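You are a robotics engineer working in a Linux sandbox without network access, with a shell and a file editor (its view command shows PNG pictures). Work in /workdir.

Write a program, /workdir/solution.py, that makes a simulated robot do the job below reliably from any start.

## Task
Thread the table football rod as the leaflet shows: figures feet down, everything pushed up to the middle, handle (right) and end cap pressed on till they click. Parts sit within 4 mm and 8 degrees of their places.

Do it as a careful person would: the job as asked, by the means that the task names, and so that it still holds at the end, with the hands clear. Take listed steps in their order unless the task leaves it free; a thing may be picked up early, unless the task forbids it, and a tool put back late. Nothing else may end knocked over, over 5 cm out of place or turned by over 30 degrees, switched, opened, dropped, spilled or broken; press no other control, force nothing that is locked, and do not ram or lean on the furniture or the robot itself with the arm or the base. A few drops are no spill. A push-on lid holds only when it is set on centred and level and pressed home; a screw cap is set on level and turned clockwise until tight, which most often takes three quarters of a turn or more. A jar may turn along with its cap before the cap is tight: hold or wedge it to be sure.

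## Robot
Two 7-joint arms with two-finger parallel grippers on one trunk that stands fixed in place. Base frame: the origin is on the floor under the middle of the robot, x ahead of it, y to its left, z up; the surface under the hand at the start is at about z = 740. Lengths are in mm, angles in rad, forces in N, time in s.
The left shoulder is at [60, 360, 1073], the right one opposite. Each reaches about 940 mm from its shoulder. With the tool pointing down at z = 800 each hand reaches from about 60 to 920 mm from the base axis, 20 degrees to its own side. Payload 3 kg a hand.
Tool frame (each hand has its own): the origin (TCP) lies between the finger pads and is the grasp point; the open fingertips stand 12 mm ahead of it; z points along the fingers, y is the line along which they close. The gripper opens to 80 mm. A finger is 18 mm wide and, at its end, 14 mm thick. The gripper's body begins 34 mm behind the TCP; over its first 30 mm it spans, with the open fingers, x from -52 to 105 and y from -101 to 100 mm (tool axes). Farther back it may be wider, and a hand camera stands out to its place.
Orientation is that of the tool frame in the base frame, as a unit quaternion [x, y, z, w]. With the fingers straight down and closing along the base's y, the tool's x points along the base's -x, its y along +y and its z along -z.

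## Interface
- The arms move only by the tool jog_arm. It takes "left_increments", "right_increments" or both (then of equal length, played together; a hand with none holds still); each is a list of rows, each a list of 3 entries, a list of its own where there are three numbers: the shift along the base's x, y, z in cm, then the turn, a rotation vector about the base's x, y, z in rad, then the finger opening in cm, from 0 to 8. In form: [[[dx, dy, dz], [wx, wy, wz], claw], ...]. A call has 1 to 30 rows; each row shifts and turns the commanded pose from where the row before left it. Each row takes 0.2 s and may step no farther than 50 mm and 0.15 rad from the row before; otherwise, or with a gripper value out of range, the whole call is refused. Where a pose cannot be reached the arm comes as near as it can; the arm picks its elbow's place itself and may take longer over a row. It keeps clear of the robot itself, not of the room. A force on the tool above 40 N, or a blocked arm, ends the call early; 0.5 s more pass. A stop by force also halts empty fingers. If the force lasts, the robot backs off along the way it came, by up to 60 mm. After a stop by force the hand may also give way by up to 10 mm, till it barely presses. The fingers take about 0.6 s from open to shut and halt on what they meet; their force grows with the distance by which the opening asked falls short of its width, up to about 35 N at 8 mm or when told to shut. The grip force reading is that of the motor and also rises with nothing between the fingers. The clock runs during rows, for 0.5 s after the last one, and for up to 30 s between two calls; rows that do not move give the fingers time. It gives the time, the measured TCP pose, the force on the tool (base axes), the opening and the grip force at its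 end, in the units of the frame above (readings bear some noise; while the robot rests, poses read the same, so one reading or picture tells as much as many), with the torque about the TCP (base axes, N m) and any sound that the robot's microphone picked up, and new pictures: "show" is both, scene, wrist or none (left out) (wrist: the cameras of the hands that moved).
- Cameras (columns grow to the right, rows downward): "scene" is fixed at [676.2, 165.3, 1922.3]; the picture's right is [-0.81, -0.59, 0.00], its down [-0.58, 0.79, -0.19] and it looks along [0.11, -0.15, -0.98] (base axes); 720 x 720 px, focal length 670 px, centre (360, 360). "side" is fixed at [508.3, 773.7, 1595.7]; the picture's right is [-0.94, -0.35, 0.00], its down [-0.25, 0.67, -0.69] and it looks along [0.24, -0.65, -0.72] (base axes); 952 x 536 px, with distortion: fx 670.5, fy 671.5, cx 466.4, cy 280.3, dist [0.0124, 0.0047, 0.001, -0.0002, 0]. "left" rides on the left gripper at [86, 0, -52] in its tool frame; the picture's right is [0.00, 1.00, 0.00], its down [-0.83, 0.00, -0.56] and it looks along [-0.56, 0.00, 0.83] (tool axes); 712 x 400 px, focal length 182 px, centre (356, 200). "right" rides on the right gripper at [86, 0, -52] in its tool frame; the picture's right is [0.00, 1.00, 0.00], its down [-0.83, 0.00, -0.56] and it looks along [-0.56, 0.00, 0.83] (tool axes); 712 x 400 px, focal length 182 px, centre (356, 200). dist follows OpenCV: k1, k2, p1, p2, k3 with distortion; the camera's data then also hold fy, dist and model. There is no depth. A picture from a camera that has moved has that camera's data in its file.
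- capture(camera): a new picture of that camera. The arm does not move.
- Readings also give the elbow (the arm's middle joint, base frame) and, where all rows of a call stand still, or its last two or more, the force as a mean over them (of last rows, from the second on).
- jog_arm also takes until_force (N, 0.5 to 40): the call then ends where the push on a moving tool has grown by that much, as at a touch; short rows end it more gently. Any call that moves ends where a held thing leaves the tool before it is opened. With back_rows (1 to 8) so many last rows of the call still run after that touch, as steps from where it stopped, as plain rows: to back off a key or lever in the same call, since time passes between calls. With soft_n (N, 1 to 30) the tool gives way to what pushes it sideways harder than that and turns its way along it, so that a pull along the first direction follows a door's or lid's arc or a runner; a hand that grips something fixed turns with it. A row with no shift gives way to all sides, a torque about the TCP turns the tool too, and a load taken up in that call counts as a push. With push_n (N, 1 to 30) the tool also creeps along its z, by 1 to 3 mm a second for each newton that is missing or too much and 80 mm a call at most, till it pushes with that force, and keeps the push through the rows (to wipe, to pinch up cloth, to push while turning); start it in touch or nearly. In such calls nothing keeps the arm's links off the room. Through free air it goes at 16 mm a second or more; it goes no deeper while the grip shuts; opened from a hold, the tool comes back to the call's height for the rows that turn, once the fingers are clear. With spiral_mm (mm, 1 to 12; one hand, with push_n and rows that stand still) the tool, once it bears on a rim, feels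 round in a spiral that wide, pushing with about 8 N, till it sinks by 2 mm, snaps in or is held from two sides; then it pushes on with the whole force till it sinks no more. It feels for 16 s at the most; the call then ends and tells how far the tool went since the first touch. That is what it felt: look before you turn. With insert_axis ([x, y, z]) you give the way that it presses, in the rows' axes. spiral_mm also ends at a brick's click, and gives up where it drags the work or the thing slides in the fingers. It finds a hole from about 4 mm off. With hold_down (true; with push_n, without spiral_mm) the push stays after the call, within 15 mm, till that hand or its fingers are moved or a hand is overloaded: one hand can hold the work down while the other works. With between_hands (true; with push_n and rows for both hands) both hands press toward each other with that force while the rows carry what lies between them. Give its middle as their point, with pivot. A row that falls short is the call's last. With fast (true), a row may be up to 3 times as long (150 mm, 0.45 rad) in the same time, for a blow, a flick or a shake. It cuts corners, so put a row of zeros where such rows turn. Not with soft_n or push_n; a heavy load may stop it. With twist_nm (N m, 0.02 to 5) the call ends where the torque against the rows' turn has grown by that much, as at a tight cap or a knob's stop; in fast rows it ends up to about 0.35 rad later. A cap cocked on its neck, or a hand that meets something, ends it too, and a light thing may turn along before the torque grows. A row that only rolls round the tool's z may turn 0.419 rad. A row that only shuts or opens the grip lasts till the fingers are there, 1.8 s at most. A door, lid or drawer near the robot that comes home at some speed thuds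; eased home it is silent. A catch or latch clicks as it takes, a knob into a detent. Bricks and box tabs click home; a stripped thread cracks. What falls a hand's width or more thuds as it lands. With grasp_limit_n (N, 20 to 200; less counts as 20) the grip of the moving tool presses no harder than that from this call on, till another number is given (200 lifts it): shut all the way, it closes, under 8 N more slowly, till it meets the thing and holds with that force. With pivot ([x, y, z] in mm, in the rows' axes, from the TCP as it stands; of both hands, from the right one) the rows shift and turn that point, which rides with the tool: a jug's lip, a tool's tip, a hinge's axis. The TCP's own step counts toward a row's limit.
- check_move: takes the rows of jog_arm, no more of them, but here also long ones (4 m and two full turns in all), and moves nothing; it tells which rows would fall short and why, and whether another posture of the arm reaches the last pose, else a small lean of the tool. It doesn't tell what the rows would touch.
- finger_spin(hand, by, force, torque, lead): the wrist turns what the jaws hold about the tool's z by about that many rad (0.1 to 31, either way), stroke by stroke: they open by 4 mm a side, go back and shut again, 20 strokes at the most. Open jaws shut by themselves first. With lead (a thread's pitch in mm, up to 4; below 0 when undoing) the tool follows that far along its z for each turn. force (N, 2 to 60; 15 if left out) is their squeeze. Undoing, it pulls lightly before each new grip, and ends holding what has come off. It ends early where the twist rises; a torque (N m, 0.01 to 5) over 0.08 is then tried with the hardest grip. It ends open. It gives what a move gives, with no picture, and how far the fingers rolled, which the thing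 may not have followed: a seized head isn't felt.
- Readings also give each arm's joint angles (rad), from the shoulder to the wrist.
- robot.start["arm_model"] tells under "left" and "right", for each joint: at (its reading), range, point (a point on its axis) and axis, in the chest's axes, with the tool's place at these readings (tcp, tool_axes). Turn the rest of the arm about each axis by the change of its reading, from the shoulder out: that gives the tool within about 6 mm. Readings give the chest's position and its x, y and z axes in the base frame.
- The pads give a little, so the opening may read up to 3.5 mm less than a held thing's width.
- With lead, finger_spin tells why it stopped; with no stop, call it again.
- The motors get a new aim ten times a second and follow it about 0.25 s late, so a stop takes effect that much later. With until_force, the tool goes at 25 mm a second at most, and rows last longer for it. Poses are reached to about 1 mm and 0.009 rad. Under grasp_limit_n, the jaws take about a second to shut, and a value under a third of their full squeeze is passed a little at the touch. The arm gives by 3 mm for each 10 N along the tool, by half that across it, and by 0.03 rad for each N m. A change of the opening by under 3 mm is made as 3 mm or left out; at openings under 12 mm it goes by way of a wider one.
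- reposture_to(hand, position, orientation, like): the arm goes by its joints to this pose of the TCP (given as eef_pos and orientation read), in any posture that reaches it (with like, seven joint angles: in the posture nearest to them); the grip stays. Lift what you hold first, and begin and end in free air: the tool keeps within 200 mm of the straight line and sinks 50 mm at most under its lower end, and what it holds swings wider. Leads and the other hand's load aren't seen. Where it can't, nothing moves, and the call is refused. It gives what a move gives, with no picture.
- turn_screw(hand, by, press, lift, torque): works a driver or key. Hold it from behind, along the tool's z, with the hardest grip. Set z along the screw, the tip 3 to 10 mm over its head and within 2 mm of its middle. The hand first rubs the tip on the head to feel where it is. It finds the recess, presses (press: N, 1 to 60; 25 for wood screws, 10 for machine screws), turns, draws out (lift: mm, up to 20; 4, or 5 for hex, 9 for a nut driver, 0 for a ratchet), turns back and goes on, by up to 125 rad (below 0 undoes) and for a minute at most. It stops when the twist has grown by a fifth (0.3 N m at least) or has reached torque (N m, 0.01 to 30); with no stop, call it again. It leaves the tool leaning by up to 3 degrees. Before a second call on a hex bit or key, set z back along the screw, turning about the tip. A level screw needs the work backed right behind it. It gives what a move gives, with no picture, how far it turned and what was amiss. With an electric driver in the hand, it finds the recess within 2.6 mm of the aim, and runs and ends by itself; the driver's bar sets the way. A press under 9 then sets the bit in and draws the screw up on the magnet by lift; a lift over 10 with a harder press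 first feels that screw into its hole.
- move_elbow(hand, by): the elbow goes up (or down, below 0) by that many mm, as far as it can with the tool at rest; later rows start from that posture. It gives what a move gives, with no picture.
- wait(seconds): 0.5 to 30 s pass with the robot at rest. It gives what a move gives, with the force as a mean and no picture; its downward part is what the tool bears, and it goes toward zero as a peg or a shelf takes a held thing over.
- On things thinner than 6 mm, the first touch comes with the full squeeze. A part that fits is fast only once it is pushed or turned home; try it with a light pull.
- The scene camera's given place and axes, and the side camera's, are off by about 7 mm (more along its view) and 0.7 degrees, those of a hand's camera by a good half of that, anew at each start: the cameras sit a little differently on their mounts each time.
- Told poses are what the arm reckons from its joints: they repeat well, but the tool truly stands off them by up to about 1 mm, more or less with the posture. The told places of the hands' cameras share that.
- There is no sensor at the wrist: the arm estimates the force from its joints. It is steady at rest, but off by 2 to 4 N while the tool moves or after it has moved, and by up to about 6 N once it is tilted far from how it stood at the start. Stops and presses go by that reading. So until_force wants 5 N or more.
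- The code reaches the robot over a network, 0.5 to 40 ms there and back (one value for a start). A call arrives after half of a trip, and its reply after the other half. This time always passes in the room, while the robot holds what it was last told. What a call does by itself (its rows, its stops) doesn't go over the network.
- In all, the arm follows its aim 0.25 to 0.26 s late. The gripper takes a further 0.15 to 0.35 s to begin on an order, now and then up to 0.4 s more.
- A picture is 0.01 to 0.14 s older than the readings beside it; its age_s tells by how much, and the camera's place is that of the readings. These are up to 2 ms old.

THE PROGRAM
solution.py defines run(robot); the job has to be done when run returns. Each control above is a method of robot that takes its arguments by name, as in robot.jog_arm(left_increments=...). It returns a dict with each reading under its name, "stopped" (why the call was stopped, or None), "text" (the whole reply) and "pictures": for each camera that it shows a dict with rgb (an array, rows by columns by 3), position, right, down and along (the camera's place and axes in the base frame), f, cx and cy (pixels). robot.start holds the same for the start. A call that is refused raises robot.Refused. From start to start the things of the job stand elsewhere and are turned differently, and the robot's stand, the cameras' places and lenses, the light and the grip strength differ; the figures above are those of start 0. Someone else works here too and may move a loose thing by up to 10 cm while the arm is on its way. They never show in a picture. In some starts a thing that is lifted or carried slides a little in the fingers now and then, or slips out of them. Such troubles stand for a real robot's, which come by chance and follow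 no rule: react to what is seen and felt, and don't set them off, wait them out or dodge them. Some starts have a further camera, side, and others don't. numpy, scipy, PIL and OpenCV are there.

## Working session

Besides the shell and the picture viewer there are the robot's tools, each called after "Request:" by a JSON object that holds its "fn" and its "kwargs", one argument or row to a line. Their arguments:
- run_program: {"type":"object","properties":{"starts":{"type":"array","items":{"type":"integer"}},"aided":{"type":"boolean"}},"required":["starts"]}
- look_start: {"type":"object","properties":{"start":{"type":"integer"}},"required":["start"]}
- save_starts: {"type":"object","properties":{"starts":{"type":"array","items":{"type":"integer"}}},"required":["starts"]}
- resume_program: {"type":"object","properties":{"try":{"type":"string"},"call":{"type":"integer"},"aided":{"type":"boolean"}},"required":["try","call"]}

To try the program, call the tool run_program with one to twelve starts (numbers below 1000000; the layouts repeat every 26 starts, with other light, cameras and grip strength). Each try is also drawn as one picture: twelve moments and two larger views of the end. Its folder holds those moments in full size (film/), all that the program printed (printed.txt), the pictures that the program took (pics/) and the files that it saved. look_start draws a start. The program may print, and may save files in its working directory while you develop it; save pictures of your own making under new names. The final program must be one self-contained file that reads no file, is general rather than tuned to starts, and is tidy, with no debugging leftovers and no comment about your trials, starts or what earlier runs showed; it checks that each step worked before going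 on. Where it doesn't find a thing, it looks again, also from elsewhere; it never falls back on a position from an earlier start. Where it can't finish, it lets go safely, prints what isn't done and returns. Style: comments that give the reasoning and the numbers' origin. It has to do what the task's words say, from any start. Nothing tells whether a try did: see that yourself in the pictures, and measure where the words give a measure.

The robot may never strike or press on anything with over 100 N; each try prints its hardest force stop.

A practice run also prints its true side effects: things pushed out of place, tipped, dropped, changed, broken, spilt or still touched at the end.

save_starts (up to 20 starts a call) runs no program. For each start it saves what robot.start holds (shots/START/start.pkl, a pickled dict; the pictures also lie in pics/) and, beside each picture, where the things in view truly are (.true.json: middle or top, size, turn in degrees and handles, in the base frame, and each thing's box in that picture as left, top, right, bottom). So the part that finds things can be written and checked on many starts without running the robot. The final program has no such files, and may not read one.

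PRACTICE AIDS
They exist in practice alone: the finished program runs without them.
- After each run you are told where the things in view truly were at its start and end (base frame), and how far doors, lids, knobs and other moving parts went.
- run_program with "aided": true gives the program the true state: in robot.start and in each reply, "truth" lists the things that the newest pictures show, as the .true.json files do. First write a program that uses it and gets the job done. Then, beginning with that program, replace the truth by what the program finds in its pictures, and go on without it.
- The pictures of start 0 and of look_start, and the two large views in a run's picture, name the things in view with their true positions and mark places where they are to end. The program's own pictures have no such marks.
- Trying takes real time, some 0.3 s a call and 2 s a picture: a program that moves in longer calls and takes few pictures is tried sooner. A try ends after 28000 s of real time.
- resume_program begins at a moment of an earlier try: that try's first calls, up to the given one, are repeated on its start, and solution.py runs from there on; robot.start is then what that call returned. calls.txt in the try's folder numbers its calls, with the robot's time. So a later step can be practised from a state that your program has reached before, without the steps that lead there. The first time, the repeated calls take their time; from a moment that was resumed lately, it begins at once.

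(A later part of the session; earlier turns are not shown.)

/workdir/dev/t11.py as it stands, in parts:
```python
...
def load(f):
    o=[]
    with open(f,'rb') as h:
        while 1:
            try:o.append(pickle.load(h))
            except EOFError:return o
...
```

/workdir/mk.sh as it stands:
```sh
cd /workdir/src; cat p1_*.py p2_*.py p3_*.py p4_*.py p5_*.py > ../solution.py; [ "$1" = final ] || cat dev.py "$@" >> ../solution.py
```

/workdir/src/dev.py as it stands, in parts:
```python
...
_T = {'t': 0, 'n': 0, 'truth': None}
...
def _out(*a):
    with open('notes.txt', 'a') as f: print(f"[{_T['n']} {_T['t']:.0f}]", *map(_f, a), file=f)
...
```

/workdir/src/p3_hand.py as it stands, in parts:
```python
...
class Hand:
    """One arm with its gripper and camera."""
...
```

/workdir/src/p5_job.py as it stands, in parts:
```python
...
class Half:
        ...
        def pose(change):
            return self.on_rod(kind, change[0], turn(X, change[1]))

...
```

Request:
{"fn": "run_program", "kwargs": {
  "starts": [410,411,412,413,414,415,416,417,418,419,420,421]
}}

```text
start 410: the program ran to its end; ended at 683 s after 489 calls; force stops 4, the hardest at 40 N; side effects: none; picture: runs/046_start410/film.png
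truly, at the start (base frame, mm): football figure middle [725.0, 42.0, 800.0], turned -89.0 degrees; spacer tube middle [650.0, -4.0, 759.0], turned -89.0 degrees; football figure middle [727.0, -18.0, 800.0], turned -89.0 degrees; nylon washer middle [728.0, -73.0, 763.0], turned -89.0 degrees; buffer spring middle [653.0, -119.0, 758.0], turned -89.0 degrees; nylon washer middle [729.0, -120.0, 763.0], turned -89.0 degrees; rubber bumper middle [654.0, -187.0, 762.0], turned -89.0 degrees; rod bearing middle [656.0, -249.0, 765.0], turned -89.0 degrees; football figure middle [779.0, 235.0, 800.0], turned -90.0 degrees; spacer tube middle [703.0, 281.0, 759.0], turned -90.0 degrees; football figure middle [779.0, 295.0, 800.0], turned -90.0 degrees; nylon washer middle [779.0, 350.0, 763.0], turned -90.0 degrees; buffer spring middle [704.0, 396.0, 758.0], turned -90.0 degrees; nylon washer middle [780.0, 397.0, 763.0], turned -90.0 degrees; rubber bumper middle [704.0, 464.0, 762.0], turned -90.0 degrees; rod bearing middle [705.0, 526.0, 765.0], turned -90.0 degrees
truly, at the end (base frame, mm): football figure middle [820.0, 10.0, 834.0], turned -90.0 degrees; spacer tube middle [820.0, -60.0, 854.0], turned -90.0 degrees; football figure middle [819.0, -130.0, 834.0], turned -90.0 degrees; nylon washer middle [820.0, -144.0, 854.0], turned -90.0 degrees; buffer spring middle [820.0, -167.0, 854.0], turned -90.0 degrees; nylon washer middle [820.0, -189.0, 854.0], turned -90.0 degrees; rubber bumper middle [820.0, -203.0, 854.0], turned -90.0 degrees; rod bearing middle [820.0, -229.0, 854.0], turned -90.0 degrees; football figure middle [820.0, 150.0, 834.0], turned -90.0 degrees; spacer tube middle [820.0, 220.0, 854.0], turned -90.0 degrees; football figure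 middle [820.0, 290.0, 834.0], turned -90.0 degrees; nylon washer middle [820.0, 304.0, 854.0], turned -90.0 degrees; buffer spring middle [820.0, 327.0, 854.0], turned -90.0 degrees; nylon washer middle [820.0, 349.0, 854.0], turned -90.0 degrees; rubber bumper middle [820.0, 363.0, 854.0], turned -90.0 degrees; rod bearing middle [820.0, 389.0, 854.0], turned -90.0 degrees
The rod is threaded.

start 411: the program ran to its end; ended at 623 s after 454 calls; force stops 0; side effects: none; picture: runs/046_start411/film.png
truly, at the start (base frame, mm): football figure middle [687.0, 44.0, 800.0], turned -86.0 degrees; spacer tube middle [614.0, -5.0, 759.0], turned -86.0 degrees; football figure middle [691.0, -15.0, 800.0], turned -86.0 degrees; nylon washer middle [694.0, -70.0, 763.0], turned -86.0 degrees; buffer spring middle [621.0, -120.0, 758.0], turned -86.0 degrees; nylon washer middle [697.0, -117.0, 763.0], turned -86.0 degrees; rubber bumper middle [626.0, -188.0, 762.0], turned -86.0 degrees; rod bearing middle [629.0, -250.0, 765.0], turned -86.0 degrees; football figure middle [708.0, 201.0, 800.0], turned -108.0 degrees; spacer tube middle [650.0, 267.0, 759.0], turned -108.0 degrees; football figure middle [727.0, 258.0, 800.0], turned -108.0 degrees; nylon washer middle [744.0, 310.0, 763.0], turned -108.0 degrees; buffer spring middle [686.0, 377.0, 758.0], turned -108.0 degrees; nylon washer middle [759.0, 355.0, 763.0], turned -108.0 degrees; rubber bumper middle [707.0, 441.0, 762.0], turned -108.0 degrees; rod bearing middle [726.0, 500.0, 765.0], turned -108.0 degrees
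truly, at the end (base frame, mm): football figure middle [820.0, 10.0, 834.0], turned -90.0 degrees; spacer tube middle [820.0, -60.0, 854.0], turned -90.0 degrees; football figure middle [820.0, -129.0, 834.0], turned -90.0 degrees; nylon washer middle [820.0, -144.0, 854.0], turned -90.0 degrees; buffer spring middle [820.0, -166.0, 854.0], turned -90.0 degrees; nylon washer middle [820.0, -189.0, 854.0], turned -90.0 degrees; rubber bumper middle [820.0, -202.0, 854.0], turned -90.0 degrees; rod bearing middle [820.0, -229.0, 854.0], turned -90.0 degrees; football figure middle [820.0, 150.0, 834.0], turned -90.0 degrees; spacer tube middle [820.0, 220.0, 854.0], turned -90.0 degrees; football figure middle [820.0, 290.0, 834.0], turned -90.0 degrees; nylon washer middle [820.0, 304.0, 854.0], turned -90.0 degrees; buffer spring middle [820.0, 327.0, 854.0], turned -90.0 degrees; nylon washer middle [820.0, 350.0, 854.0], turned -90.0 degrees; rubber bumper middle [820.0, 363.0, 854.0], turned -90.0 degrees; rod bearing middle [832.0, 470.0, 755.0], turned -163.0 degrees
Not done: left half: the bearing lies where the hand cannot take it; not on the left half: bearing, cap.

start 412: the program ran to its end; ended at 1089 s after 922 calls; force stops 1, the hardest at 47 N; side effects: none; picture: runs/046_start412/film.png
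truly, at the start (base frame, mm): football figure middle [684.0, 4.0, 800.0], turned -87.0 degrees; spacer tube middle [611.0, -45.0, 759.0], turned -87.0 degrees; football figure middle [688.0, -56.0, 800.0], turned -87.0 degrees; nylon washer middle [691.0, -110.0, 763.0], turned -87.0 degrees; buffer spring middle [618.0, -160.0, 758.0], turned -87.0 degrees; nylon washer middle [694.0, -157.0, 763.0], turned -87.0 degrees; rubber bumper middle [622.0, -228.0, 762.0], turned -87.0 degrees; rod bearing middle [625.0, -290.0, 765.0], turned -87.0 degrees; football figure middle [789.0, 215.0, 800.0], turned -76.0 degrees; spacer tube middle [705.0, 240.0, 759.0], turned -76.0 degrees; football figure middle [775.0, 273.0, 800.0], turned -76.0 degrees; nylon washer middle [761.0, 326.0, 763.0], turned -76.0 degrees; buffer spring middle [676.0, 351.0, 758.0], turned -76.0 degrees; nylon washer middle [749.0, 372.0, 763.0], turned -76.0 degrees; rubber bumper middle [660.0, 417.0, 762.0], turned -76.0 degrees; rod bearing middle [644.0, 477.0, 765.0], turned -76.0 degrees
truly, at the end (base frame, mm): football figure middle [820.0, 10.0, 834.0], turned -90.0 degrees; spacer tube middle [820.0, -60.0, 854.0], turned -90.0 degrees; football figure middle [820.0, -130.0, 834.0], turned -90.0 degrees; nylon washer middle [820.0, -144.0, 854.0], turned -90.0 degrees; buffer spring middle [820.0, -167.0, 854.0], turned -90.0 degrees; nylon washer middle [820.0, -189.0, 854.0], turned -90.0 degrees; rubber bumper middle [820.0, -323.0, 851.0], turned -90.0 degrees; rod bearing middle [609.0, -289.0, 766.0], turned -89.0 degrees; football figure middle [820.0, 150.0, 834.0], turned -90.0 degrees; spacer tube middle [820.0, 220.0, 854.0], turned -90.0 degrees; football figure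 middle [820.0, 290.0, 834.0], turned -90.0 degrees; nylon washer middle [820.0, 304.0, 854.0], turned -90.0 degrees; buffer spring middle [820.0, 327.0, 854.0], turned -90.0 degrees; nylon washer middle [820.0, 349.0, 854.0], turned -90.0 degrees; rubber bumper middle [820.0, 363.0, 854.0], turned -90.0 degrees; rod bearing middle [820.0, 389.0, 854.0], turned -90.0 degrees
Not done: right half: the bumper would not go to its place; not on the right half: bumper, bearing, handle.

start 413: the program ran to its end; ended at 660 s after 478 calls; force stops 0; side effects: none; picture: runs/046_start413/film.png
truly, at the start (base frame, mm): football figure middle [700.0, 46.0, 800.0], turned -92.0 degrees; spacer tube middle [622.0, 4.0, 759.0], turned -92.0 degrees; football figure middle [697.0, -14.0, 800.0], turned -92.0 degrees; nylon washer middle [695.0, -69.0, 763.0], turned -92.0 degrees; buffer spring middle [618.0, -111.0, 758.0], turned -92.0 degrees; nylon washer middle [694.0, -116.0, 763.0], turned -92.0 degrees; rubber bumper middle [615.0, -179.0, 762.0], turned -92.0 degrees; rod bearing middle [613.0, -241.0, 765.0], turned -92.0 degrees; football figure middle [711.0, 204.0, 800.0], turned -111.0 degrees; spacer tube middle [655.0, 272.0, 759.0], turned -111.0 degrees; football figure middle [732.0, 260.0, 800.0], turned -111.0 degrees; nylon washer middle [751.0, 311.0, 763.0], turned -111.0 degrees; buffer spring middle [696.0, 380.0, 758.0], turned -111.0 degrees; nylon washer middle [767.0, 355.0, 763.0], turned -111.0 degrees; rubber bumper middle [719.0, 444.0, 762.0], turned -111.0 degrees; rod bearing middle [741.0, 502.0, 765.0], turned -111.0 degrees
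truly, at the end (base frame, mm): football figure middle [820.0, 10.0, 834.0], turned -90.0 degrees; spacer tube middle [820.0, -60.0, 854.0], turned -90.0 degrees; football figure middle [820.0, -129.0, 834.0], turned -90.0 degrees; nylon washer middle [820.0, -144.0, 854.0], turned -90.0 degrees; buffer spring middle [820.0, -166.0, 854.0], turned -90.0 degrees; nylon washer middle [820.0, -189.0, 854.0], turned -90.0 degrees; rubber bumper middle [820.0, -202.0, 854.0], turned -90.0 degrees; rod bearing middle [820.0, -228.0, 854.0], turned -90.0 degrees; football figure middle [820.0, 150.0, 834.0], turned -90.0 degrees; spacer tube middle [820.0, 220.0, 854.0], turned -90.0 degrees; football figure middle [821.0, 290.0, 834.0], turned -90.0 degrees; nylon washer middle [820.0, 304.0, 854.0], turned -90.0 degrees; buffer spring middle [820.0, 327.0, 854.0], turned -90.0 degrees; nylon washer middle [820.0, 350.0, 854.0], turned -90.0 degrees; rubber bumper middle [820.0, 363.0, 854.0], turned -90.0 degrees; rod bearing middle [820.0, 389.0, 854.0], turned -90.0 degrees
The rod is threaded.

start 414: the program ran to its end; ended at 684 s after 490 calls; force stops 1, the hardest at 40 N; side effects: none; picture: runs/046_start414/film.png
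truly, at the start (base frame, mm): football figure middle [723.0, 46.0, 800.0], turned -89.0 degrees; spacer tube middle [648.0, 0.0, 759.0], turned -89.0 degrees; football figure middle [724.0, -14.0, 800.0], turned -89.0 degrees; nylon washer middle [725.0, -69.0, 763.0], turned -89.0 degrees; buffer spring middle [649.0, -115.0, 758.0], turned -89.0 degrees; nylon washer middle [725.0, -116.0, 763.0], turned -89.0 degrees; rubber bumper middle [650.0, -183.0, 762.0], turned -89.0 degrees; rod bearing middle [651.0, -245.0, 765.0], turned -89.0 degrees; football figure middle [758.0, 186.0, 800.0], turned -95.0 degrees; spacer tube middle [686.0, 238.0, 759.0], turned -95.0 degrees; football figure middle [763.0, 246.0, 800.0], turned -95.0 degrees; nylon washer middle [768.0, 301.0, 763.0], turned -95.0 degrees; buffer spring middle [697.0, 352.0, 758.0], turned -95.0 degrees; nylon washer middle [773.0, 347.0, 763.0], turned -95.0 degrees; rubber bumper middle [703.0, 420.0, 762.0], turned -95.0 degrees; rod bearing middle [709.0, 482.0, 765.0], turned -95.0 degrees
truly, at the end (base frame, mm): football figure middle [820.0, 10.0, 834.0], turned -90.0 degrees; spacer tube middle [820.0, -60.0, 854.0], turned -90.0 degrees; football figure middle [820.0, -130.0, 834.0], turned -90.0 degrees; nylon washer middle [820.0, -144.0, 854.0], turned -90.0 degrees; buffer spring middle [820.0, -167.0, 854.0], turned -90.0 degrees; nylon washer middle [820.0, -189.0, 854.0], turned -90.0 degrees; rubber bumper middle [820.0, -203.0, 854.0], turned -90.0 degrees; rod bearing middle [820.0, -229.0, 854.0], turned -90.0 degrees; football figure middle [820.0, 150.0, 834.0], turned -90.0 degrees; spacer tube middle [820.0, 220.0, 854.0], turned -90.0 degrees; football figure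 middle [820.0, 290.0, 834.0], turned -90.0 degrees; nylon washer middle [820.0, 304.0, 854.0], turned -90.0 degrees; buffer spring middle [820.0, 327.0, 854.0], turned -90.0 degrees; nylon washer middle [820.0, 349.0, 854.0], turned -90.0 degrees; rubber bumper middle [820.0, 363.0, 854.0], turned -90.0 degrees; rod bearing middle [820.0, 389.0, 854.0], turned -90.0 degrees
The rod is threaded.

start 415: the program ran to its end; ended at 676 s after 487 calls; force stops 3, the hardest at 40 N; side effects: none; picture: runs/046_start415/film.png
truly, at the start (base frame, mm): football figure middle [731.0, 22.0, 800.0], turned -72.0 degrees; spacer tube middle [672.0, -44.0, 759.0], turned -72.0 degrees; football figure middle [749.0, -35.0, 800.0], turned -72.0 degrees; nylon washer middle [766.0, -87.0, 763.0], turned -72.0 degrees; buffer spring middle [708.0, -153.0, 758.0], turned -72.0 degrees; nylon washer middle [781.0, -131.0, 763.0], turned -72.0 degrees; rubber bumper middle [730.0, -218.0, 762.0], turned -72.0 degrees; rod bearing middle [749.0, -277.0, 765.0], turned -72.0 degrees; football figure middle [780.0, 221.0, 800.0], turned -91.0 degrees; spacer tube middle [704.0, 267.0, 759.0], turned -91.0 degrees; football figure middle [780.0, 281.0, 800.0], turned -91.0 degrees; nylon washer middle [781.0, 336.0, 763.0], turned -91.0 degrees; buffer spring middle [706.0, 382.0, 758.0], turned -91.0 degrees; nylon washer middle [782.0, 383.0, 763.0], turned -91.0 degrees; rubber bumper middle [707.0, 450.0, 762.0], turned -91.0 degrees; rod bearing middle [708.0, 512.0, 765.0], turned -91.0 degrees
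truly, at the end (base frame, mm): football figure middle [820.0, 10.0, 834.0], turned -90.0 degrees; spacer tube middle [820.0, -59.0, 854.0], turned -90.0 degrees; football figure middle [820.0, -129.0, 834.0], turned -90.0 degrees; nylon washer middle [820.0, -144.0, 854.0], turned -90.0 degrees; buffer spring middle [820.0, -166.0, 854.0], turned -90.0 degrees; nylon washer middle [820.0, -189.0, 854.0], turned -90.0 degrees; rubber bumper middle [820.0, -202.0, 854.0], turned -90.0 degrees; rod bearing middle [820.0, -228.0, 854.0], turned -90.0 degrees; football figure middle [820.0, 150.0, 834.0], turned -90.0 degrees; spacer tube middle [820.0, 220.0, 854.0], turned -90.0 degrees; football figure middle [820.0, 290.0, 834.0], turned -90.0 degrees; nylon washer middle [820.0, 304.0, 854.0], turned -90.0 degrees; buffer spring middle [820.0, 327.0, 854.0], turned -90.0 degrees; nylon washer middle [820.0, 350.0, 854.0], turned -89.0 degrees; rubber bumper middle [820.0, 363.0, 854.0], turned -89.0 degrees; rod bearing middle [820.0, 389.0, 854.0], turned -90.0 degrees
The rod is threaded.

start 416: the program ran to its end; ended at 701 s after 506 calls; force stops 1, the hardest at 40 N; side effects: none; picture: runs/046_start416/film.png
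truly, at the start (base frame, mm): football figure middle [748.0, -18.0, 800.0], turned -89.0 degrees; spacer tube middle [672.0, -64.0, 759.0], turned -89.0 degrees; football figure middle [748.0, -78.0, 800.0], turned -89.0 degrees; nylon washer middle [749.0, -133.0, 763.0], turned -89.0 degrees; buffer spring middle [673.0, -179.0, 758.0], turned -89.0 degrees; nylon washer middle [749.0, -180.0, 763.0], turned -89.0 degrees; rubber bumper middle [674.0, -247.0, 762.0], turned -89.0 degrees; rod bearing middle [675.0, -309.0, 765.0], turned -89.0 degrees; football figure middle [687.0, 94.0, 800.0], turned -107.0 degrees; spacer tube middle [628.0, 159.0, 759.0], turned -107.0 degrees; football figure middle [705.0, 151.0, 800.0], turned -107.0 degrees; nylon washer middle [721.0, 203.0, 763.0], turned -107.0 degrees; buffer spring middle [662.0, 269.0, 758.0], turned -107.0 degrees; nylon washer middle [735.0, 248.0, 763.0], turned -107.0 degrees; rubber bumper middle [683.0, 334.0, 762.0], turned -107.0 degrees; rod bearing middle [701.0, 393.0, 765.0], turned -107.0 degrees
truly, at the end (base frame, mm): football figure middle [820.0, 10.0, 834.0], turned -90.0 degrees; spacer tube middle [820.0, -59.0, 854.0], turned -90.0 degrees; football figure middle [820.0, -129.0, 834.0], turned -90.0 degrees; nylon washer middle [820.0, -144.0, 854.0], turned -90.0 degrees; buffer spring middle [820.0, -166.0, 854.0], turned -90.0 degrees; nylon washer middle [820.0, -189.0, 854.0], turned -90.0 degrees; rubber bumper middle [820.0, -202.0, 854.0], turned -90.0 degrees; rod bearing middle [820.0, -228.0, 854.0], turned -90.0 degrees; football figure middle [820.0, 150.0, 834.0], turned -90.0 degrees; spacer tube middle [820.0, 220.0, 854.0], turned -90.0 degrees; football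 figure middle [820.0, 290.0, 834.0], turned -90.0 degrees; nylon washer middle [820.0, 304.0, 854.0], turned -90.0 degrees; buffer spring middle [820.0, 327.0, 854.0], turned -90.0 degrees; nylon washer middle [820.0, 350.0, 854.0], turned -90.0 degrees; rubber bumper middle [820.0, 363.0, 854.0], turned -90.0 degrees; rod bearing middle [820.0, 389.0, 854.0], turned -90.0 degrees
The rod is threaded.

start 417: the program ran to its end; ended at 652 s after 479 calls; force stops 0; side effects: none; picture: runs/046_start417/film.png
truly, at the start (base frame, mm): football figure middle [690.0, 42.0, 800.0], turned -86.0 degrees; spacer tube middle [616.0, -7.0, 759.0], turned -86.0 degrees; football figure middle [693.0, -17.0, 800.0], turned -86.0 degrees; nylon washer middle [697.0, -72.0, 763.0], turned -86.0 degrees; buffer spring middle [623.0, -122.0, 758.0], turned -86.0 degrees; nylon washer middle [699.0, -119.0, 763.0], turned -86.0 degrees; rubber bumper middle [628.0, -190.0, 762.0], turned -86.0 degrees; rod bearing middle [631.0, -252.0, 765.0], turned -86.0 degrees; football figure middle [685.0, 180.0, 800.0], turned -92.0 degrees; spacer tube middle [611.0, 227.0, 759.0], turned -92.0 degrees; football figure middle [687.0, 240.0, 800.0], turned -92.0 degrees; nylon washer middle [689.0, 294.0, 763.0], turned -92.0 degrees; buffer spring middle [614.0, 342.0, 758.0], turned -92.0 degrees; nylon washer middle [690.0, 341.0, 763.0], turned -92.0 degrees; rubber bumper middle [617.0, 410.0, 762.0], turned -92.0 degrees; rod bearing middle [619.0, 472.0, 765.0], turned -92.0 degrees
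truly, at the end (base frame, mm): football figure middle [820.0, 10.0, 834.0], turned -90.0 degrees; spacer tube middle [820.0, -59.0, 854.0], turned -90.0 degrees; football figure middle [820.0, -129.0, 834.0], turned -90.0 degrees; nylon washer middle [820.0, -144.0, 854.0], turned -90.0 degrees; buffer spring middle [820.0, -166.0, 854.0], turned -90.0 degrees; nylon washer middle [820.0, -189.0, 854.0], turned -90.0 degrees; rubber bumper middle [820.0, -202.0, 854.0], turned -90.0 degrees; rod bearing middle [820.0, -228.0, 854.0], turned -90.0 degrees; football figure middle [820.0, 150.0, 834.0], turned -90.0 degrees; spacer tube middle [820.0, 220.0, 854.0], turned -90.0 degrees; football figure middle [820.0, 290.0, 834.0], turned -90.0 degrees; nylon washer middle [820.0, 305.0, 854.0], turned -90.0 degrees; buffer spring middle [820.0, 327.0, 854.0], turned -90.0 degrees; nylon washer middle [820.0, 350.0, 854.0], turned -90.0 degrees; rubber bumper middle [820.0, 363.0, 854.0], turned -90.0 degrees; rod bearing middle [820.0, 389.0, 854.0], turned -90.0 degrees
The rod is threaded.

start 418: the program ran to its end; ended at 677 s after 483 calls; force stops 0; side effects: none; picture: runs/046_start418/film.png
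truly, at the start (base frame, mm): football figure middle [723.0, -7.0, 800.0], turned -74.0 degrees; spacer tube middle [662.0, -71.0, 759.0], turned -74.0 degrees; football figure middle [739.0, -64.0, 800.0], turned -74.0 degrees; nylon washer middle [754.0, -117.0, 763.0], turned -74.0 degrees; buffer spring middle [694.0, -181.0, 758.0], turned -74.0 degrees; nylon washer middle [767.0, -162.0, 763.0], turned -74.0 degrees; rubber bumper middle [712.0, -247.0, 762.0], turned -74.0 degrees; rod bearing middle [729.0, -306.0, 765.0], turned -74.0 degrees; football figure middle [701.0, 193.0, 800.0], turned -109.0 degrees; spacer tube middle [644.0, 260.0, 759.0], turned -109.0 degrees; football figure middle [721.0, 249.0, 800.0], turned -109.0 degrees; nylon washer middle [739.0, 301.0, 763.0], turned -109.0 degrees; buffer spring middle [681.0, 369.0, 758.0], turned -109.0 degrees; nylon washer middle [754.0, 346.0, 763.0], turned -109.0 degrees; rubber bumper middle [703.0, 433.0, 762.0], turned -109.0 degrees; rod bearing middle [723.0, 492.0, 765.0], turned -109.0 degrees
truly, at the end (base frame, mm): football figure middle [820.0, 10.0, 834.0], turned -90.0 degrees; spacer tube middle [820.0, -60.0, 854.0], turned -90.0 degrees; football figure middle [820.0, -130.0, 834.0], turned -90.0 degrees; nylon washer middle [820.0, -144.0, 854.0], turned -90.0 degrees; buffer spring middle [820.0, -167.0, 854.0], turned -90.0 degrees; nylon washer middle [820.0, -189.0, 854.0], turned -90.0 degrees; rubber bumper middle [820.0, -203.0, 854.0], turned -90.0 degrees; rod bearing middle [820.0, -229.0, 854.0], turned -90.0 degrees; football figure middle [820.0, 150.0, 834.0], turned -90.0 degrees; spacer tube middle [820.0, 220.0, 854.0], turned -90.0 degrees; football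 figure middle [820.0, 290.0, 834.0], turned -90.0 degrees; nylon washer middle [820.0, 304.0, 854.0], turned -90.0 degrees; buffer spring middle [820.0, 327.0, 854.0], turned -90.0 degrees; nylon washer middle [820.0, 349.0, 854.0], turned -90.0 degrees; rubber bumper middle [820.0, 363.0, 854.0], turned -90.0 degrees; rod bearing middle [820.0, 389.0, 854.0], turned -90.0 degrees
The rod is threaded.

start 419: the program ran to its end; ended at 645 s after 457 calls; force stops 0; side effects: none; picture: runs/046_start419/film.png
truly, at the start (base frame, mm): football figure middle [691.0, 14.0, 800.0], turned -90.0 degrees; spacer tube middle [615.0, -32.0, 759.0], turned -90.0 degrees; football figure middle [691.0, -46.0, 800.0], turned -90.0 degrees; nylon washer middle [691.0, -101.0, 763.0], turned -90.0 degrees; buffer spring middle [615.0, -147.0, 758.0], turned -90.0 degrees; nylon washer middle [691.0, -148.0, 763.0], turned -90.0 degrees; rubber bumper middle [615.0, -215.0, 762.0], turned -90.0 degrees; rod bearing middle [616.0, -277.0, 765.0], turned -90.0 degrees; football figure middle [712.0, 134.0, 800.0], turned -85.0 degrees; spacer tube middle [633.0, 172.0, 759.0], turned -85.0 degrees; football figure middle [707.0, 194.0, 800.0], turned -85.0 degrees; nylon washer middle [702.0, 248.0, 763.0], turned -85.0 degrees; buffer spring middle [622.0, 286.0, 758.0], turned -85.0 degrees; nylon washer middle [698.0, 295.0, 763.0], turned -85.0 degrees; rubber bumper middle [616.0, 354.0, 762.0], turned -85.0 degrees; rod bearing middle [611.0, 416.0, 765.0], turned -85.0 degrees
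truly, at the end (base frame, mm): football figure middle [820.0, 10.0, 834.0], turned -90.0 degrees; spacer tube middle [820.0, -60.0, 854.0], turned -90.0 degrees; football figure middle [820.0, -130.0, 834.0], turned -90.0 degrees; nylon washer middle [820.0, -144.0, 854.0], turned -90.0 degrees; buffer spring middle [820.0, -167.0, 854.0], turned -90.0 degrees; nylon washer middle [820.0, -189.0, 854.0], turned -90.0 degrees; rubber bumper middle [820.0, -203.0, 854.0], turned -90.0 degrees; rod bearing middle [820.0, -229.0, 854.0], turned -90.0 degrees; football figure middle [820.0, 150.0, 834.0], turned -90.0 degrees; spacer tube middle [820.0, 220.0, 854.0], turned -90.0 degrees; football figure middle [820.0, 290.0, 834.0], turned -90.0 degrees; nylon washer middle [820.0, 304.0, 854.0], turned -90.0 degrees; buffer spring middle [820.0, 327.0, 854.0], turned -90.0 degrees; nylon washer middle [820.0, 349.0, 854.0], turned -90.0 degrees; rubber bumper middle [820.0, 363.0, 854.0], turned -90.0 degrees; rod bearing middle [820.0, 389.0, 854.0], turned -90.0 degrees
The rod is threaded.

start 420: the program ran to its end; ended at 720 s after 521 calls; force stops 1, the hardest at 40 N; side effects: none; picture: runs/046_start420/film.png
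truly, at the start (base frame, mm): football figure middle [705.0, -12.0, 800.0], turned -89.0 degrees; spacer tube middle [629.0, -58.0, 759.0], turned -89.0 degrees; football figure middle [706.0, -72.0, 800.0], turned -89.0 degrees; nylon washer middle [706.0, -127.0, 763.0], turned -89.0 degrees; buffer spring middle [631.0, -173.0, 758.0], turned -89.0 degrees; nylon washer middle [707.0, -174.0, 763.0], turned -89.0 degrees; rubber bumper middle [632.0, -241.0, 762.0], turned -89.0 degrees; rod bearing middle [633.0, -303.0, 765.0], turned -89.0 degrees; football figure middle [723.0, 205.0, 800.0], turned -96.0 degrees; spacer tube middle [652.0, 258.0, 759.0], turned -96.0 degrees; football figure middle [729.0, 264.0, 800.0], turned -96.0 degrees; nylon washer middle [735.0, 319.0, 763.0], turned -96.0 degrees; buffer spring middle [665.0, 372.0, 758.0], turned -96.0 degrees; nylon washer middle [740.0, 366.0, 763.0], turned -96.0 degrees; rubber bumper middle [672.0, 440.0, 762.0], turned -96.0 degrees; rod bearing middle [679.0, 501.0, 765.0], turned -96.0 degrees
truly, at the end (base frame, mm): football figure middle [820.0, 10.0, 834.0], turned -90.0 degrees; spacer tube middle [820.0, -60.0, 854.0], turned -90.0 degrees; football figure middle [820.0, -130.0, 834.0], turned -90.0 degrees; nylon washer middle [820.0, -144.0, 854.0], turned -90.0 degrees; buffer spring middle [820.0, -167.0, 854.0], turned -90.0 degrees; nylon washer middle [820.0, -189.0, 854.0], turned -90.0 degrees; rubber bumper middle [820.0, -203.0, 854.0], turned -90.0 degrees; rod bearing middle [820.0, -229.0, 854.0], turned -90.0 degrees; football figure middle [820.0, 150.0, 834.0], turned -90.0 degrees; spacer tube middle [820.0, 220.0, 854.0], turned -90.0 degrees; football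 figure middle [820.0, 290.0, 834.0], turned -90.0 degrees; nylon washer middle [820.0, 304.0, 854.0], turned -90.0 degrees; buffer spring middle [820.0, 327.0, 854.0], turned -90.0 degrees; nylon washer middle [820.0, 349.0, 854.0], turned -90.0 degrees; rubber bumper middle [820.0, 363.0, 854.0], turned -90.0 degrees; rod bearing middle [820.0, 389.0, 854.0], turned -90.0 degrees
The rod is threaded.

start 421: the program ran to its end; ended at 673 s after 483 calls; force stops 0; side effects: none; picture: runs/046_start421/film.png
truly, at the start (base frame, mm): football figure middle [722.0, -2.0, 800.0], turned -93.0 degrees; spacer tube middle [643.0, -43.0, 759.0], turned -93.0 degrees; football figure middle [719.0, -62.0, 800.0], turned -93.0 degrees; nylon washer middle [716.0, -117.0, 763.0], turned -93.0 degrees; buffer spring middle [638.0, -158.0, 758.0], turned -93.0 degrees; nylon washer middle [713.0, -164.0, 763.0], turned -93.0 degrees; rubber bumper middle [634.0, -226.0, 762.0], turned -93.0 degrees; rod bearing middle [631.0, -288.0, 765.0], turned -93.0 degrees; football figure middle [683.0, 91.0, 800.0], turned -92.0 degrees; spacer tube middle [609.0, 139.0, 759.0], turned -92.0 degrees; football figure middle [685.0, 151.0, 800.0], turned -92.0 degrees; nylon washer middle [688.0, 206.0, 763.0], turned -92.0 degrees; buffer spring middle [614.0, 254.0, 758.0], turned -92.0 degrees; nylon washer middle [690.0, 253.0, 763.0], turned -92.0 degrees; rubber bumper middle [617.0, 322.0, 762.0], turned -92.0 degrees; rod bearing middle [619.0, 384.0, 765.0], turned -92.0 degrees
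truly, at the end (base frame, mm): football figure middle [819.0, 10.0, 835.0], turned -90.0 degrees; spacer tube middle [820.0, -59.0, 854.0], turned -90.0 degrees; football figure middle [820.0, -129.0, 834.0], turned -90.0 degrees; nylon washer middle [820.0, -144.0, 854.0], turned -90.0 degrees; buffer spring middle [820.0, -166.0, 854.0], turned -90.0 degrees; nylon washer middle [820.0, -189.0, 854.0], turned -91.0 degrees; rubber bumper middle [820.0, -202.0, 854.0], turned -91.0 degrees; rod bearing middle [820.0, -229.0, 854.0], turned -90.0 degrees; football figure middle [820.0, 150.0, 834.0], turned -90.0 degrees; spacer tube middle [820.0, 220.0, 854.0], turned -90.0 degrees; football figure middle [820.0, 290.0, 834.0], turned -90.0 degrees; nylon washer middle [820.0, 305.0, 854.0], turned -90.0 degrees; buffer spring middle [820.0, 327.0, 854.0], turned -90.0 degrees; nylon washer middle [820.0, 350.0, 854.0], turned -89.0 degrees; rubber bumper middle [820.0, 363.0, 855.0], turned -89.0 degrees; rod bearing middle [820.0, 389.0, 854.0], turned -90.0 degrees
The rod is threaded.
```

```bash
cd /workdir; md5sum solution.py; head -3 runs/046_start412/calls.txt; sed -n '175,235p' runs/046_start412/calls.txt | tr '\n' ';' | cut -c1-1500; echo; ls runs/046_start412/pics | grep png | tr '\n' ' ' | cut -c1-700; echo; ls runs/046_start411/pics | grep png | tail -12 | tr '\n' ' '; cat src/x_head.py src/x2.py
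```

```text
f1304e624f58c6c543761008596ebf82  solution.py
1 0.1 s check_move
2 2.4 s jog_arm
3 2.5 s check_move
175 206.6 s capture;176 207.6 s jog_arm;177 209.8 s jog_arm;178 211.3 s jog_arm;179 212.1 s jog_arm;180 213.8 s jog_arm;181 215.0 s check_move;182 221.5 s jog_arm;183 222.6 s jog_arm;184 222.6 s capture;185 224.7 s jog_arm;186 225.4 s jog_arm;187 227.3 s jog_arm;188 228.0 s jog_arm;189 229.7 s jog_arm;190 231.0 s jog_arm;191 231.1 s check_move;192 237.6 s jog_arm;193 238.7 s jog_arm;194 238.8 s capture;195 239.0 s check_move;196 239.0 s check_move;197 240.3 s jog_arm;198 244.0 s jog_arm;199 245.7 s jog_arm;200 246.4 s jog_arm;201 249.7 s jog_arm;202 251.2 s jog_arm;203 253.3 s jog_arm;204 254.6 s jog_arm;205 254.6 s capture;206 254.8 s check_move;207 254.8 s check_move;208 257.2 s jog_arm;209 257.2 s capture;210 258.1 s jog_arm;211 260.2 s jog_arm;212 262.2 s jog_arm;213 262.9 s jog_arm;214 263.4 s check_move;215 269.3 s jog_arm;216 271.2 s jog_arm;217 271.9 s jog_arm;218 275.5 s jog_arm;219 277.1 s jog_arm;220 278.1 s jog_arm;221 278.8 s jog_arm;222 280.7 s jog_arm;223 282.0 s jog_arm;224 282.1 s capture;225 282.1 s check_move;226 282.1 s check_move;227 284.9 s jog_arm;228 284.9 s capture;229 285.9 s jog_arm;230 288.0 s jog_arm;231 289.5 s jog_arm;232 290.2 s jog_arm;233 290.6 s check_move;234 296.1 s jog_arm;235 298.0 s jog_arm;

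000_left.png 000_right.png 000_scene.png 000_side.png 006_right.png 009_right.png 012_right.png 024_right.png 058_right.png 068_right.png 076_right.png 082_right.png 101_right.png 106_right.png 120_right.png 125_right.png 129_right.png 133_right.png 141_right.png 151_right.png 155_right.png 160_right.png 164_right.png 172_right.png 182_right.png 186_right.png 190_right.png 194_right.png 203_right.png 213_right.png 224_right.png 236_right.png 240_right.png 256_right.png 261_right.png 277_right.png 281_right.png 297_right.png 301_right.png 324_right.png 336_right.png 341_right.png 347_right.png 352_right.png 356_right.png 363_right.png 372_right.png 379_right.png 389_right.png 394_right.png 40

414_left.png 418_left.png 433_left.png 437_left.png 454_left.png 458_left.png 470_left.png 474_left.png 480_left.png 484_left.png 490_left.png 499_left.png # ---- experiment harness (resumed tries)
def harness(robot, rod_at, rod_deg):
    robot = _Spy(robot)
    st = dict(robot.start); st['pictures'] = {}
    for s in 'left', 'right': st['pictures'].update(robot.capture(camera=s)['pictures'])
    robot.start = st
    room = Room()
    right, left = Half(robot, room, 'right', -1, HANDLE), Half(robot, room, 'left', 1, CAP)
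    room.rod = Pose(np.array(rod_at, float), turn(UP, -rod_deg) @ upright(Y)); room.stand = room.rod.at_height(TABLE)
    for half in room.halves: half.rod = Pose(room.rod.at, upright(half.outward * room.rod.axes[:, 0]))
    return robot, room, right, left

def run(robot):
    robot, room, h, left = harness(robot, [820.1, 79.8, 854.8], -.04)
    hand = h.hand; hand.mount = np.array([85.58, 3.09, -48.89]); hand.opening = 0
    h.set_board(Pose(np.array([647.8, -167.7, 748]), turn(UP, -1.84) @ h.rod.axes))
    left.set_board(Pose(np.array([699.0, 248.4, 748.0]), np.array([[0.31161, -0.95021, 0.0], [0.95021, 0.31161, 0.0], [0.0, 0.0, 1.0]])))
    part = h.parts[0]; g = h.usual_grip(part)
    h.held, h.grip, h.in_hand, part.state = part, g, g.tool.inverse().times(g.part), 'held'
    room.dish = Pose(np.array([740., -445, 740]), SAME)
    h.break_off(part)
    h.fit(part)
    print(part.state)
```

View /workdir/runs/046_start412/film.png

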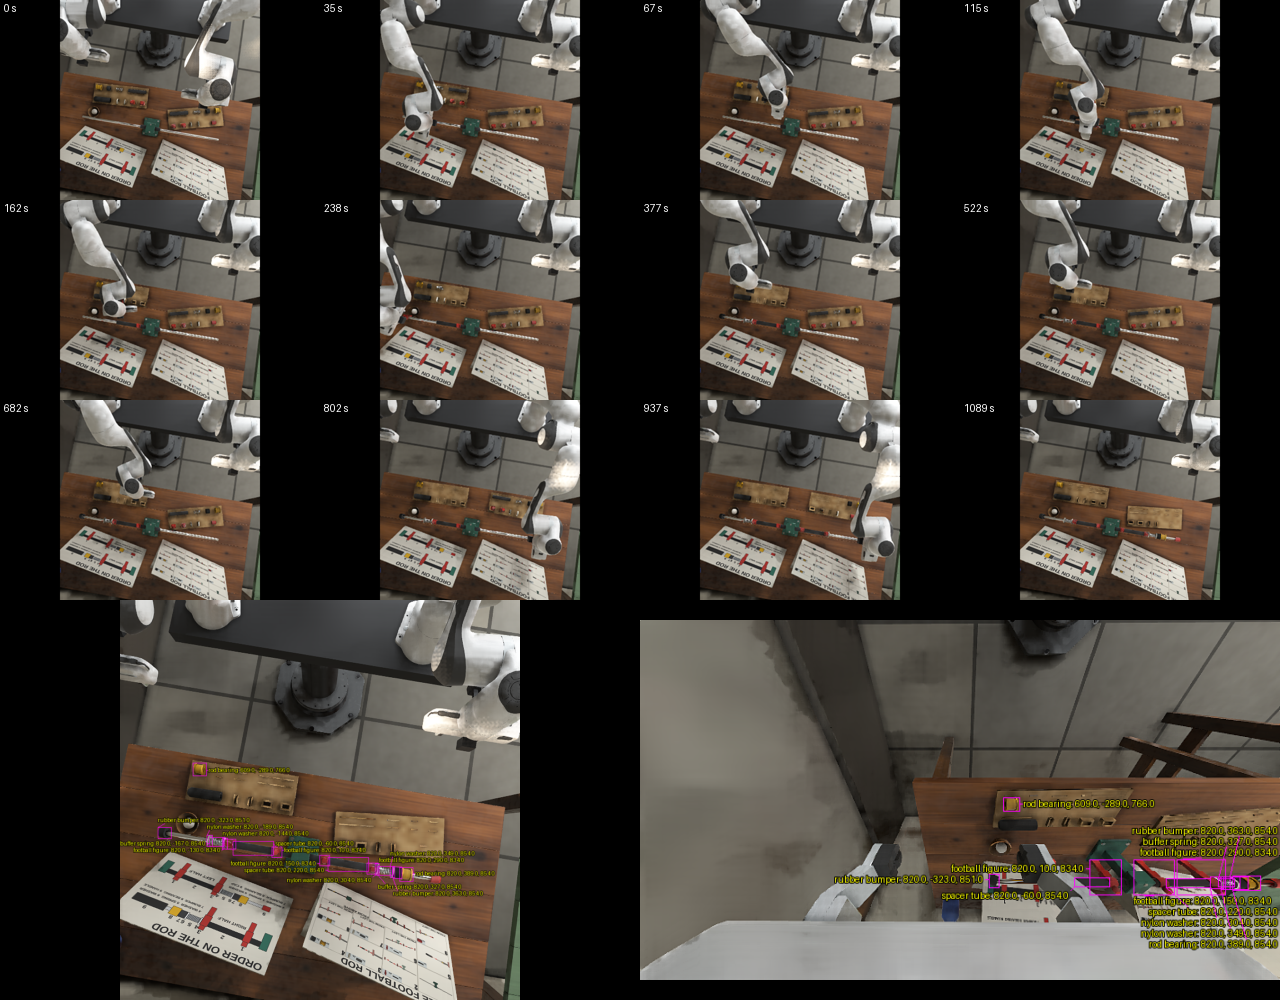

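```bash
cd /workdir; ls runs/046_start412/pics | grep right.png | sed 's/_right.png//' | tr '\n' ' '; echo; grep -n capture runs/046_start412/calls.txt | awk '{printf "%s(%s) ", $1,$2}' | sed 's/[0-9]*://g' | cut -c1-1300; echo; sed -n '236,300p' runs/046_start412/calls.txt | awk '{printf "%s %s %s; ", $1,$2,substr($4,1,3)}'
```

```text
000 006 009 012 024 058 068 076 082 101 106 120 125 129 133 141 151 155 160 164 172 182 186 190 194 203 213 224 236 240 256 261 277 281 297 301 324 336 341 347 352 356 363 372 379 389 394 406 417 429 433 437 442 447 450 455 460 466 470 475 487 499 503 507 511 514 519 524 529 533 543 554 566 570 574 578 581 587 593 598 601 604 615 627 630 635 639 645 648 653 658 663 667 670 681 692 696 700 703 706 711 715 720 723 726 731 
5(5.4) 8(8.6) 11(10.2) 20(21.4) 47(62.2) 55(77.3) 62(88.8) 67(92.1) 83(120.5) 87(122.5) 99(139.1) 103(142.0) 107(144.3) 111(146.3) 118(155.1) 127(165.7) 131(168.7) 135(170.7) 139(172.7) 146(181.5) 155(192.0) 159(195.0) 163(197.2) 167(198.8) 175(206.6) 184(222.6) 194(238.8) 205(254.6) 209(257.2) 224(282.1) 228(284.9) 243(308.6) 247(311.0) 262(333.7) 266(336.6) 287(361.8) 298(376.7) 303(381.0) 309(384.2) 314(387.2) 318(390.9) 325(395.6) 333(398.7) 340(403.1) 350(406.3) 355(410.8) 366(424.3) 377(438.3) 388(453.7) 392(458.0) 396(461.4) 401(464.9) 405(469.0) 408(472.4) 413(477.0) 418(480.8) 424(485.5) 428(488.9) 433(493.3) 444(507.5) 455(522.2) 459(526.7) 463(530.5) 467(533.9) 470(537.2) 475(541.5) 480(545.1) 485(549.3) 488(553.4) 498(558.0) 509(572.0) 520(586.8) 524(591.3) 528(594.9) 532(598.0) 535(601.5) 541(606.1) 547(609.3) 551(613.6) 554(616.8) 557(621.3) 568(635.1) 579(650.3) 582(654.6) 587(657.6) 591(660.9) 597(663.4) 600(666.3) 605(671.3) 610(674.4) 615(678.6) 618(681.8) 621(686.1) 632(700.8) 643(715.6) 646(720.1) 650(723.5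) 653(727.0) 656(730.6) 661(735.5) 665(739.2) 670(743.3) 673(746.5) 676(751.0) 681(756.6) 686(762.9) 689(764.7) 698(778.1) 725(817.4) 732(830.5) 739(840.9) 743(843.9) 758(872.0) 762(874.2) 769(887.2) 776(896.9) 780(899.5) 795(923.1) 799(926.0) 814(948.9) 818

236 298.7 jog; 237 302.2 jog; 238 303.8 jog; 239 305.0 jog; 240 305.8 jog; 241 307.3 jog; 242 308.6 jog; 243 308.6 cap; 244 308.6 che; 245 308.7 che; 246 311.0 jog; 247 311.0 cap; 248 311.9 jog; 249 314.1 jog; 250 315.6 jog; 251 316.3 jog; 252 316.7 che; 253 322.4 jog; 254 324.1 jog; 255 324.8 jog; 256 327.5 jog; 257 329.3 jog; 258 330.4 jog; 259 331.1 jog; 260 332.4 jog; 261 333.7 jog; 262 333.7 cap; 263 333.8 che; 264 333.8 che; 265 336.5 jog; 266 336.6 cap; 267 337.5 jog; 268 339.6 jog; 269 342.0 jog; 270 342.7 jog; 271 343.1 che; 272 348.2 jog; 273 350.2 jog; 274 351.1 jog; 275 353.8 jog; 276 356.5 jog; 277 356.5 che; 278 356.6 che; 279 356.6 che; 280 356.6 che; 281 356.6 che; 282 356.8 che; 283 357.8 jog; 284 358.5 jog; 285 360.4 jog; 286 361.7 jog; 287 361.8 cap; 288 361.8 che; 289 361.8 che; 290 363.5 jog; 291 367.2 jog; 292 369.6 jog; 293 370.3 jog; 294 371.8 jog; 295 373.1 jog; 296 373.1 che; 297 376.7 jog; 298 376.7 cap; 299 377.2 che; 300 377.2 che; 
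```

```bash
cd /workdir; python3 - <<'EOF'
import cv2,numpy as np,json
ims=[]
for n in (297,301,324,336,341,347,352,356,363):
    im=cv2.imread(f'runs/046_start412/pics/{n:03d}_right.png')[:,100:612]
    j=json.load(open(f'runs/046_start412/pics/{n:03d}_right.json'))
    cv2.putText(im,f"{n} {np.round(j['position']).astype(int)}",(5,18),0,.55,(0,255,255),1)
    ims.append(im)
cv2.imwrite('v/t412.png',np.vstack([np.hstack(ims[i:i+3]) for i in (0,3,6)]))
EOF
```

```text
(no output)
```

View /workdir/v/t412.png

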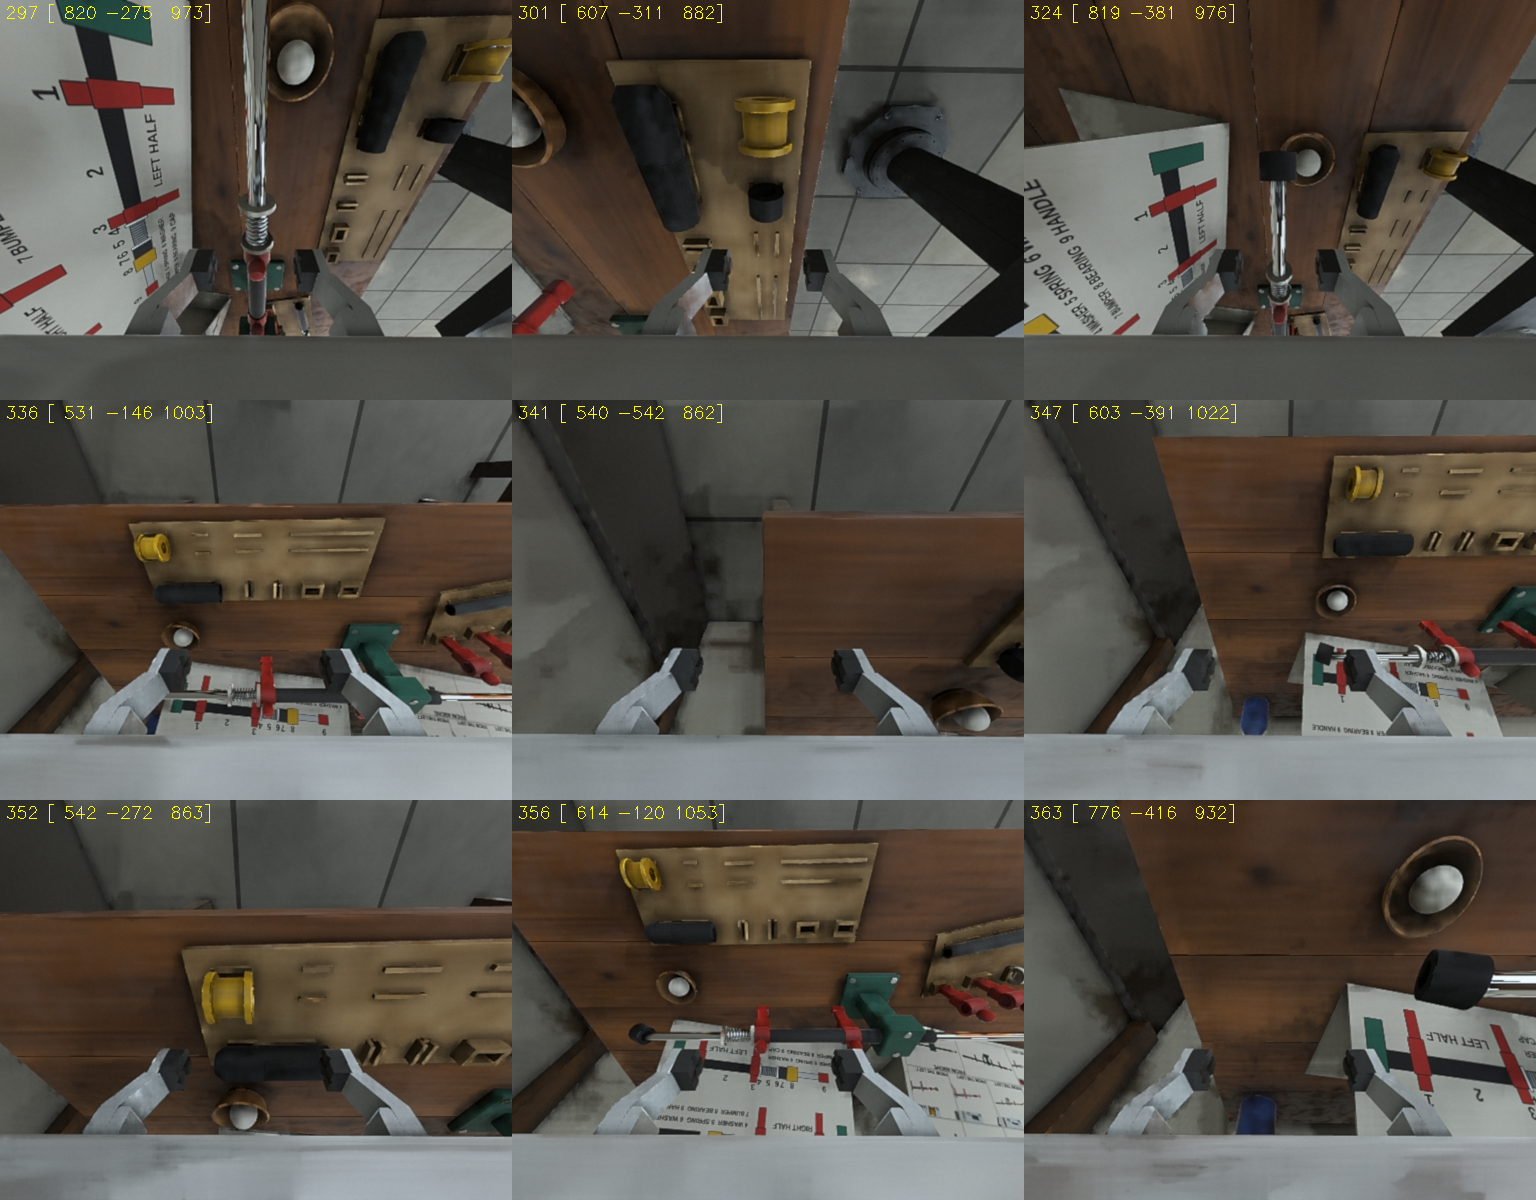

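```bash
cd /workdir; cat > src/dev_calls.py <<'EOF'
_mv = Hand.move
def _mv2(s, *way, **k):
    if _T.get('part') and _T['part'].kind.name in ('bumper', 'bearing'):
        try: return _mv(s, *way, **k)
        finally: _out('    mv', sys._getframe(1).f_code.co_name, sys._getframe(2).f_code.co_name, s.pose.at, 'F', s.force, 'w', s.width)
    return _mv(s, *way, **k)
Hand.move = _mv2
EOF
sh mk.sh dev_calls.py; python3 -c "import solution"
```

```text
(no output)
```

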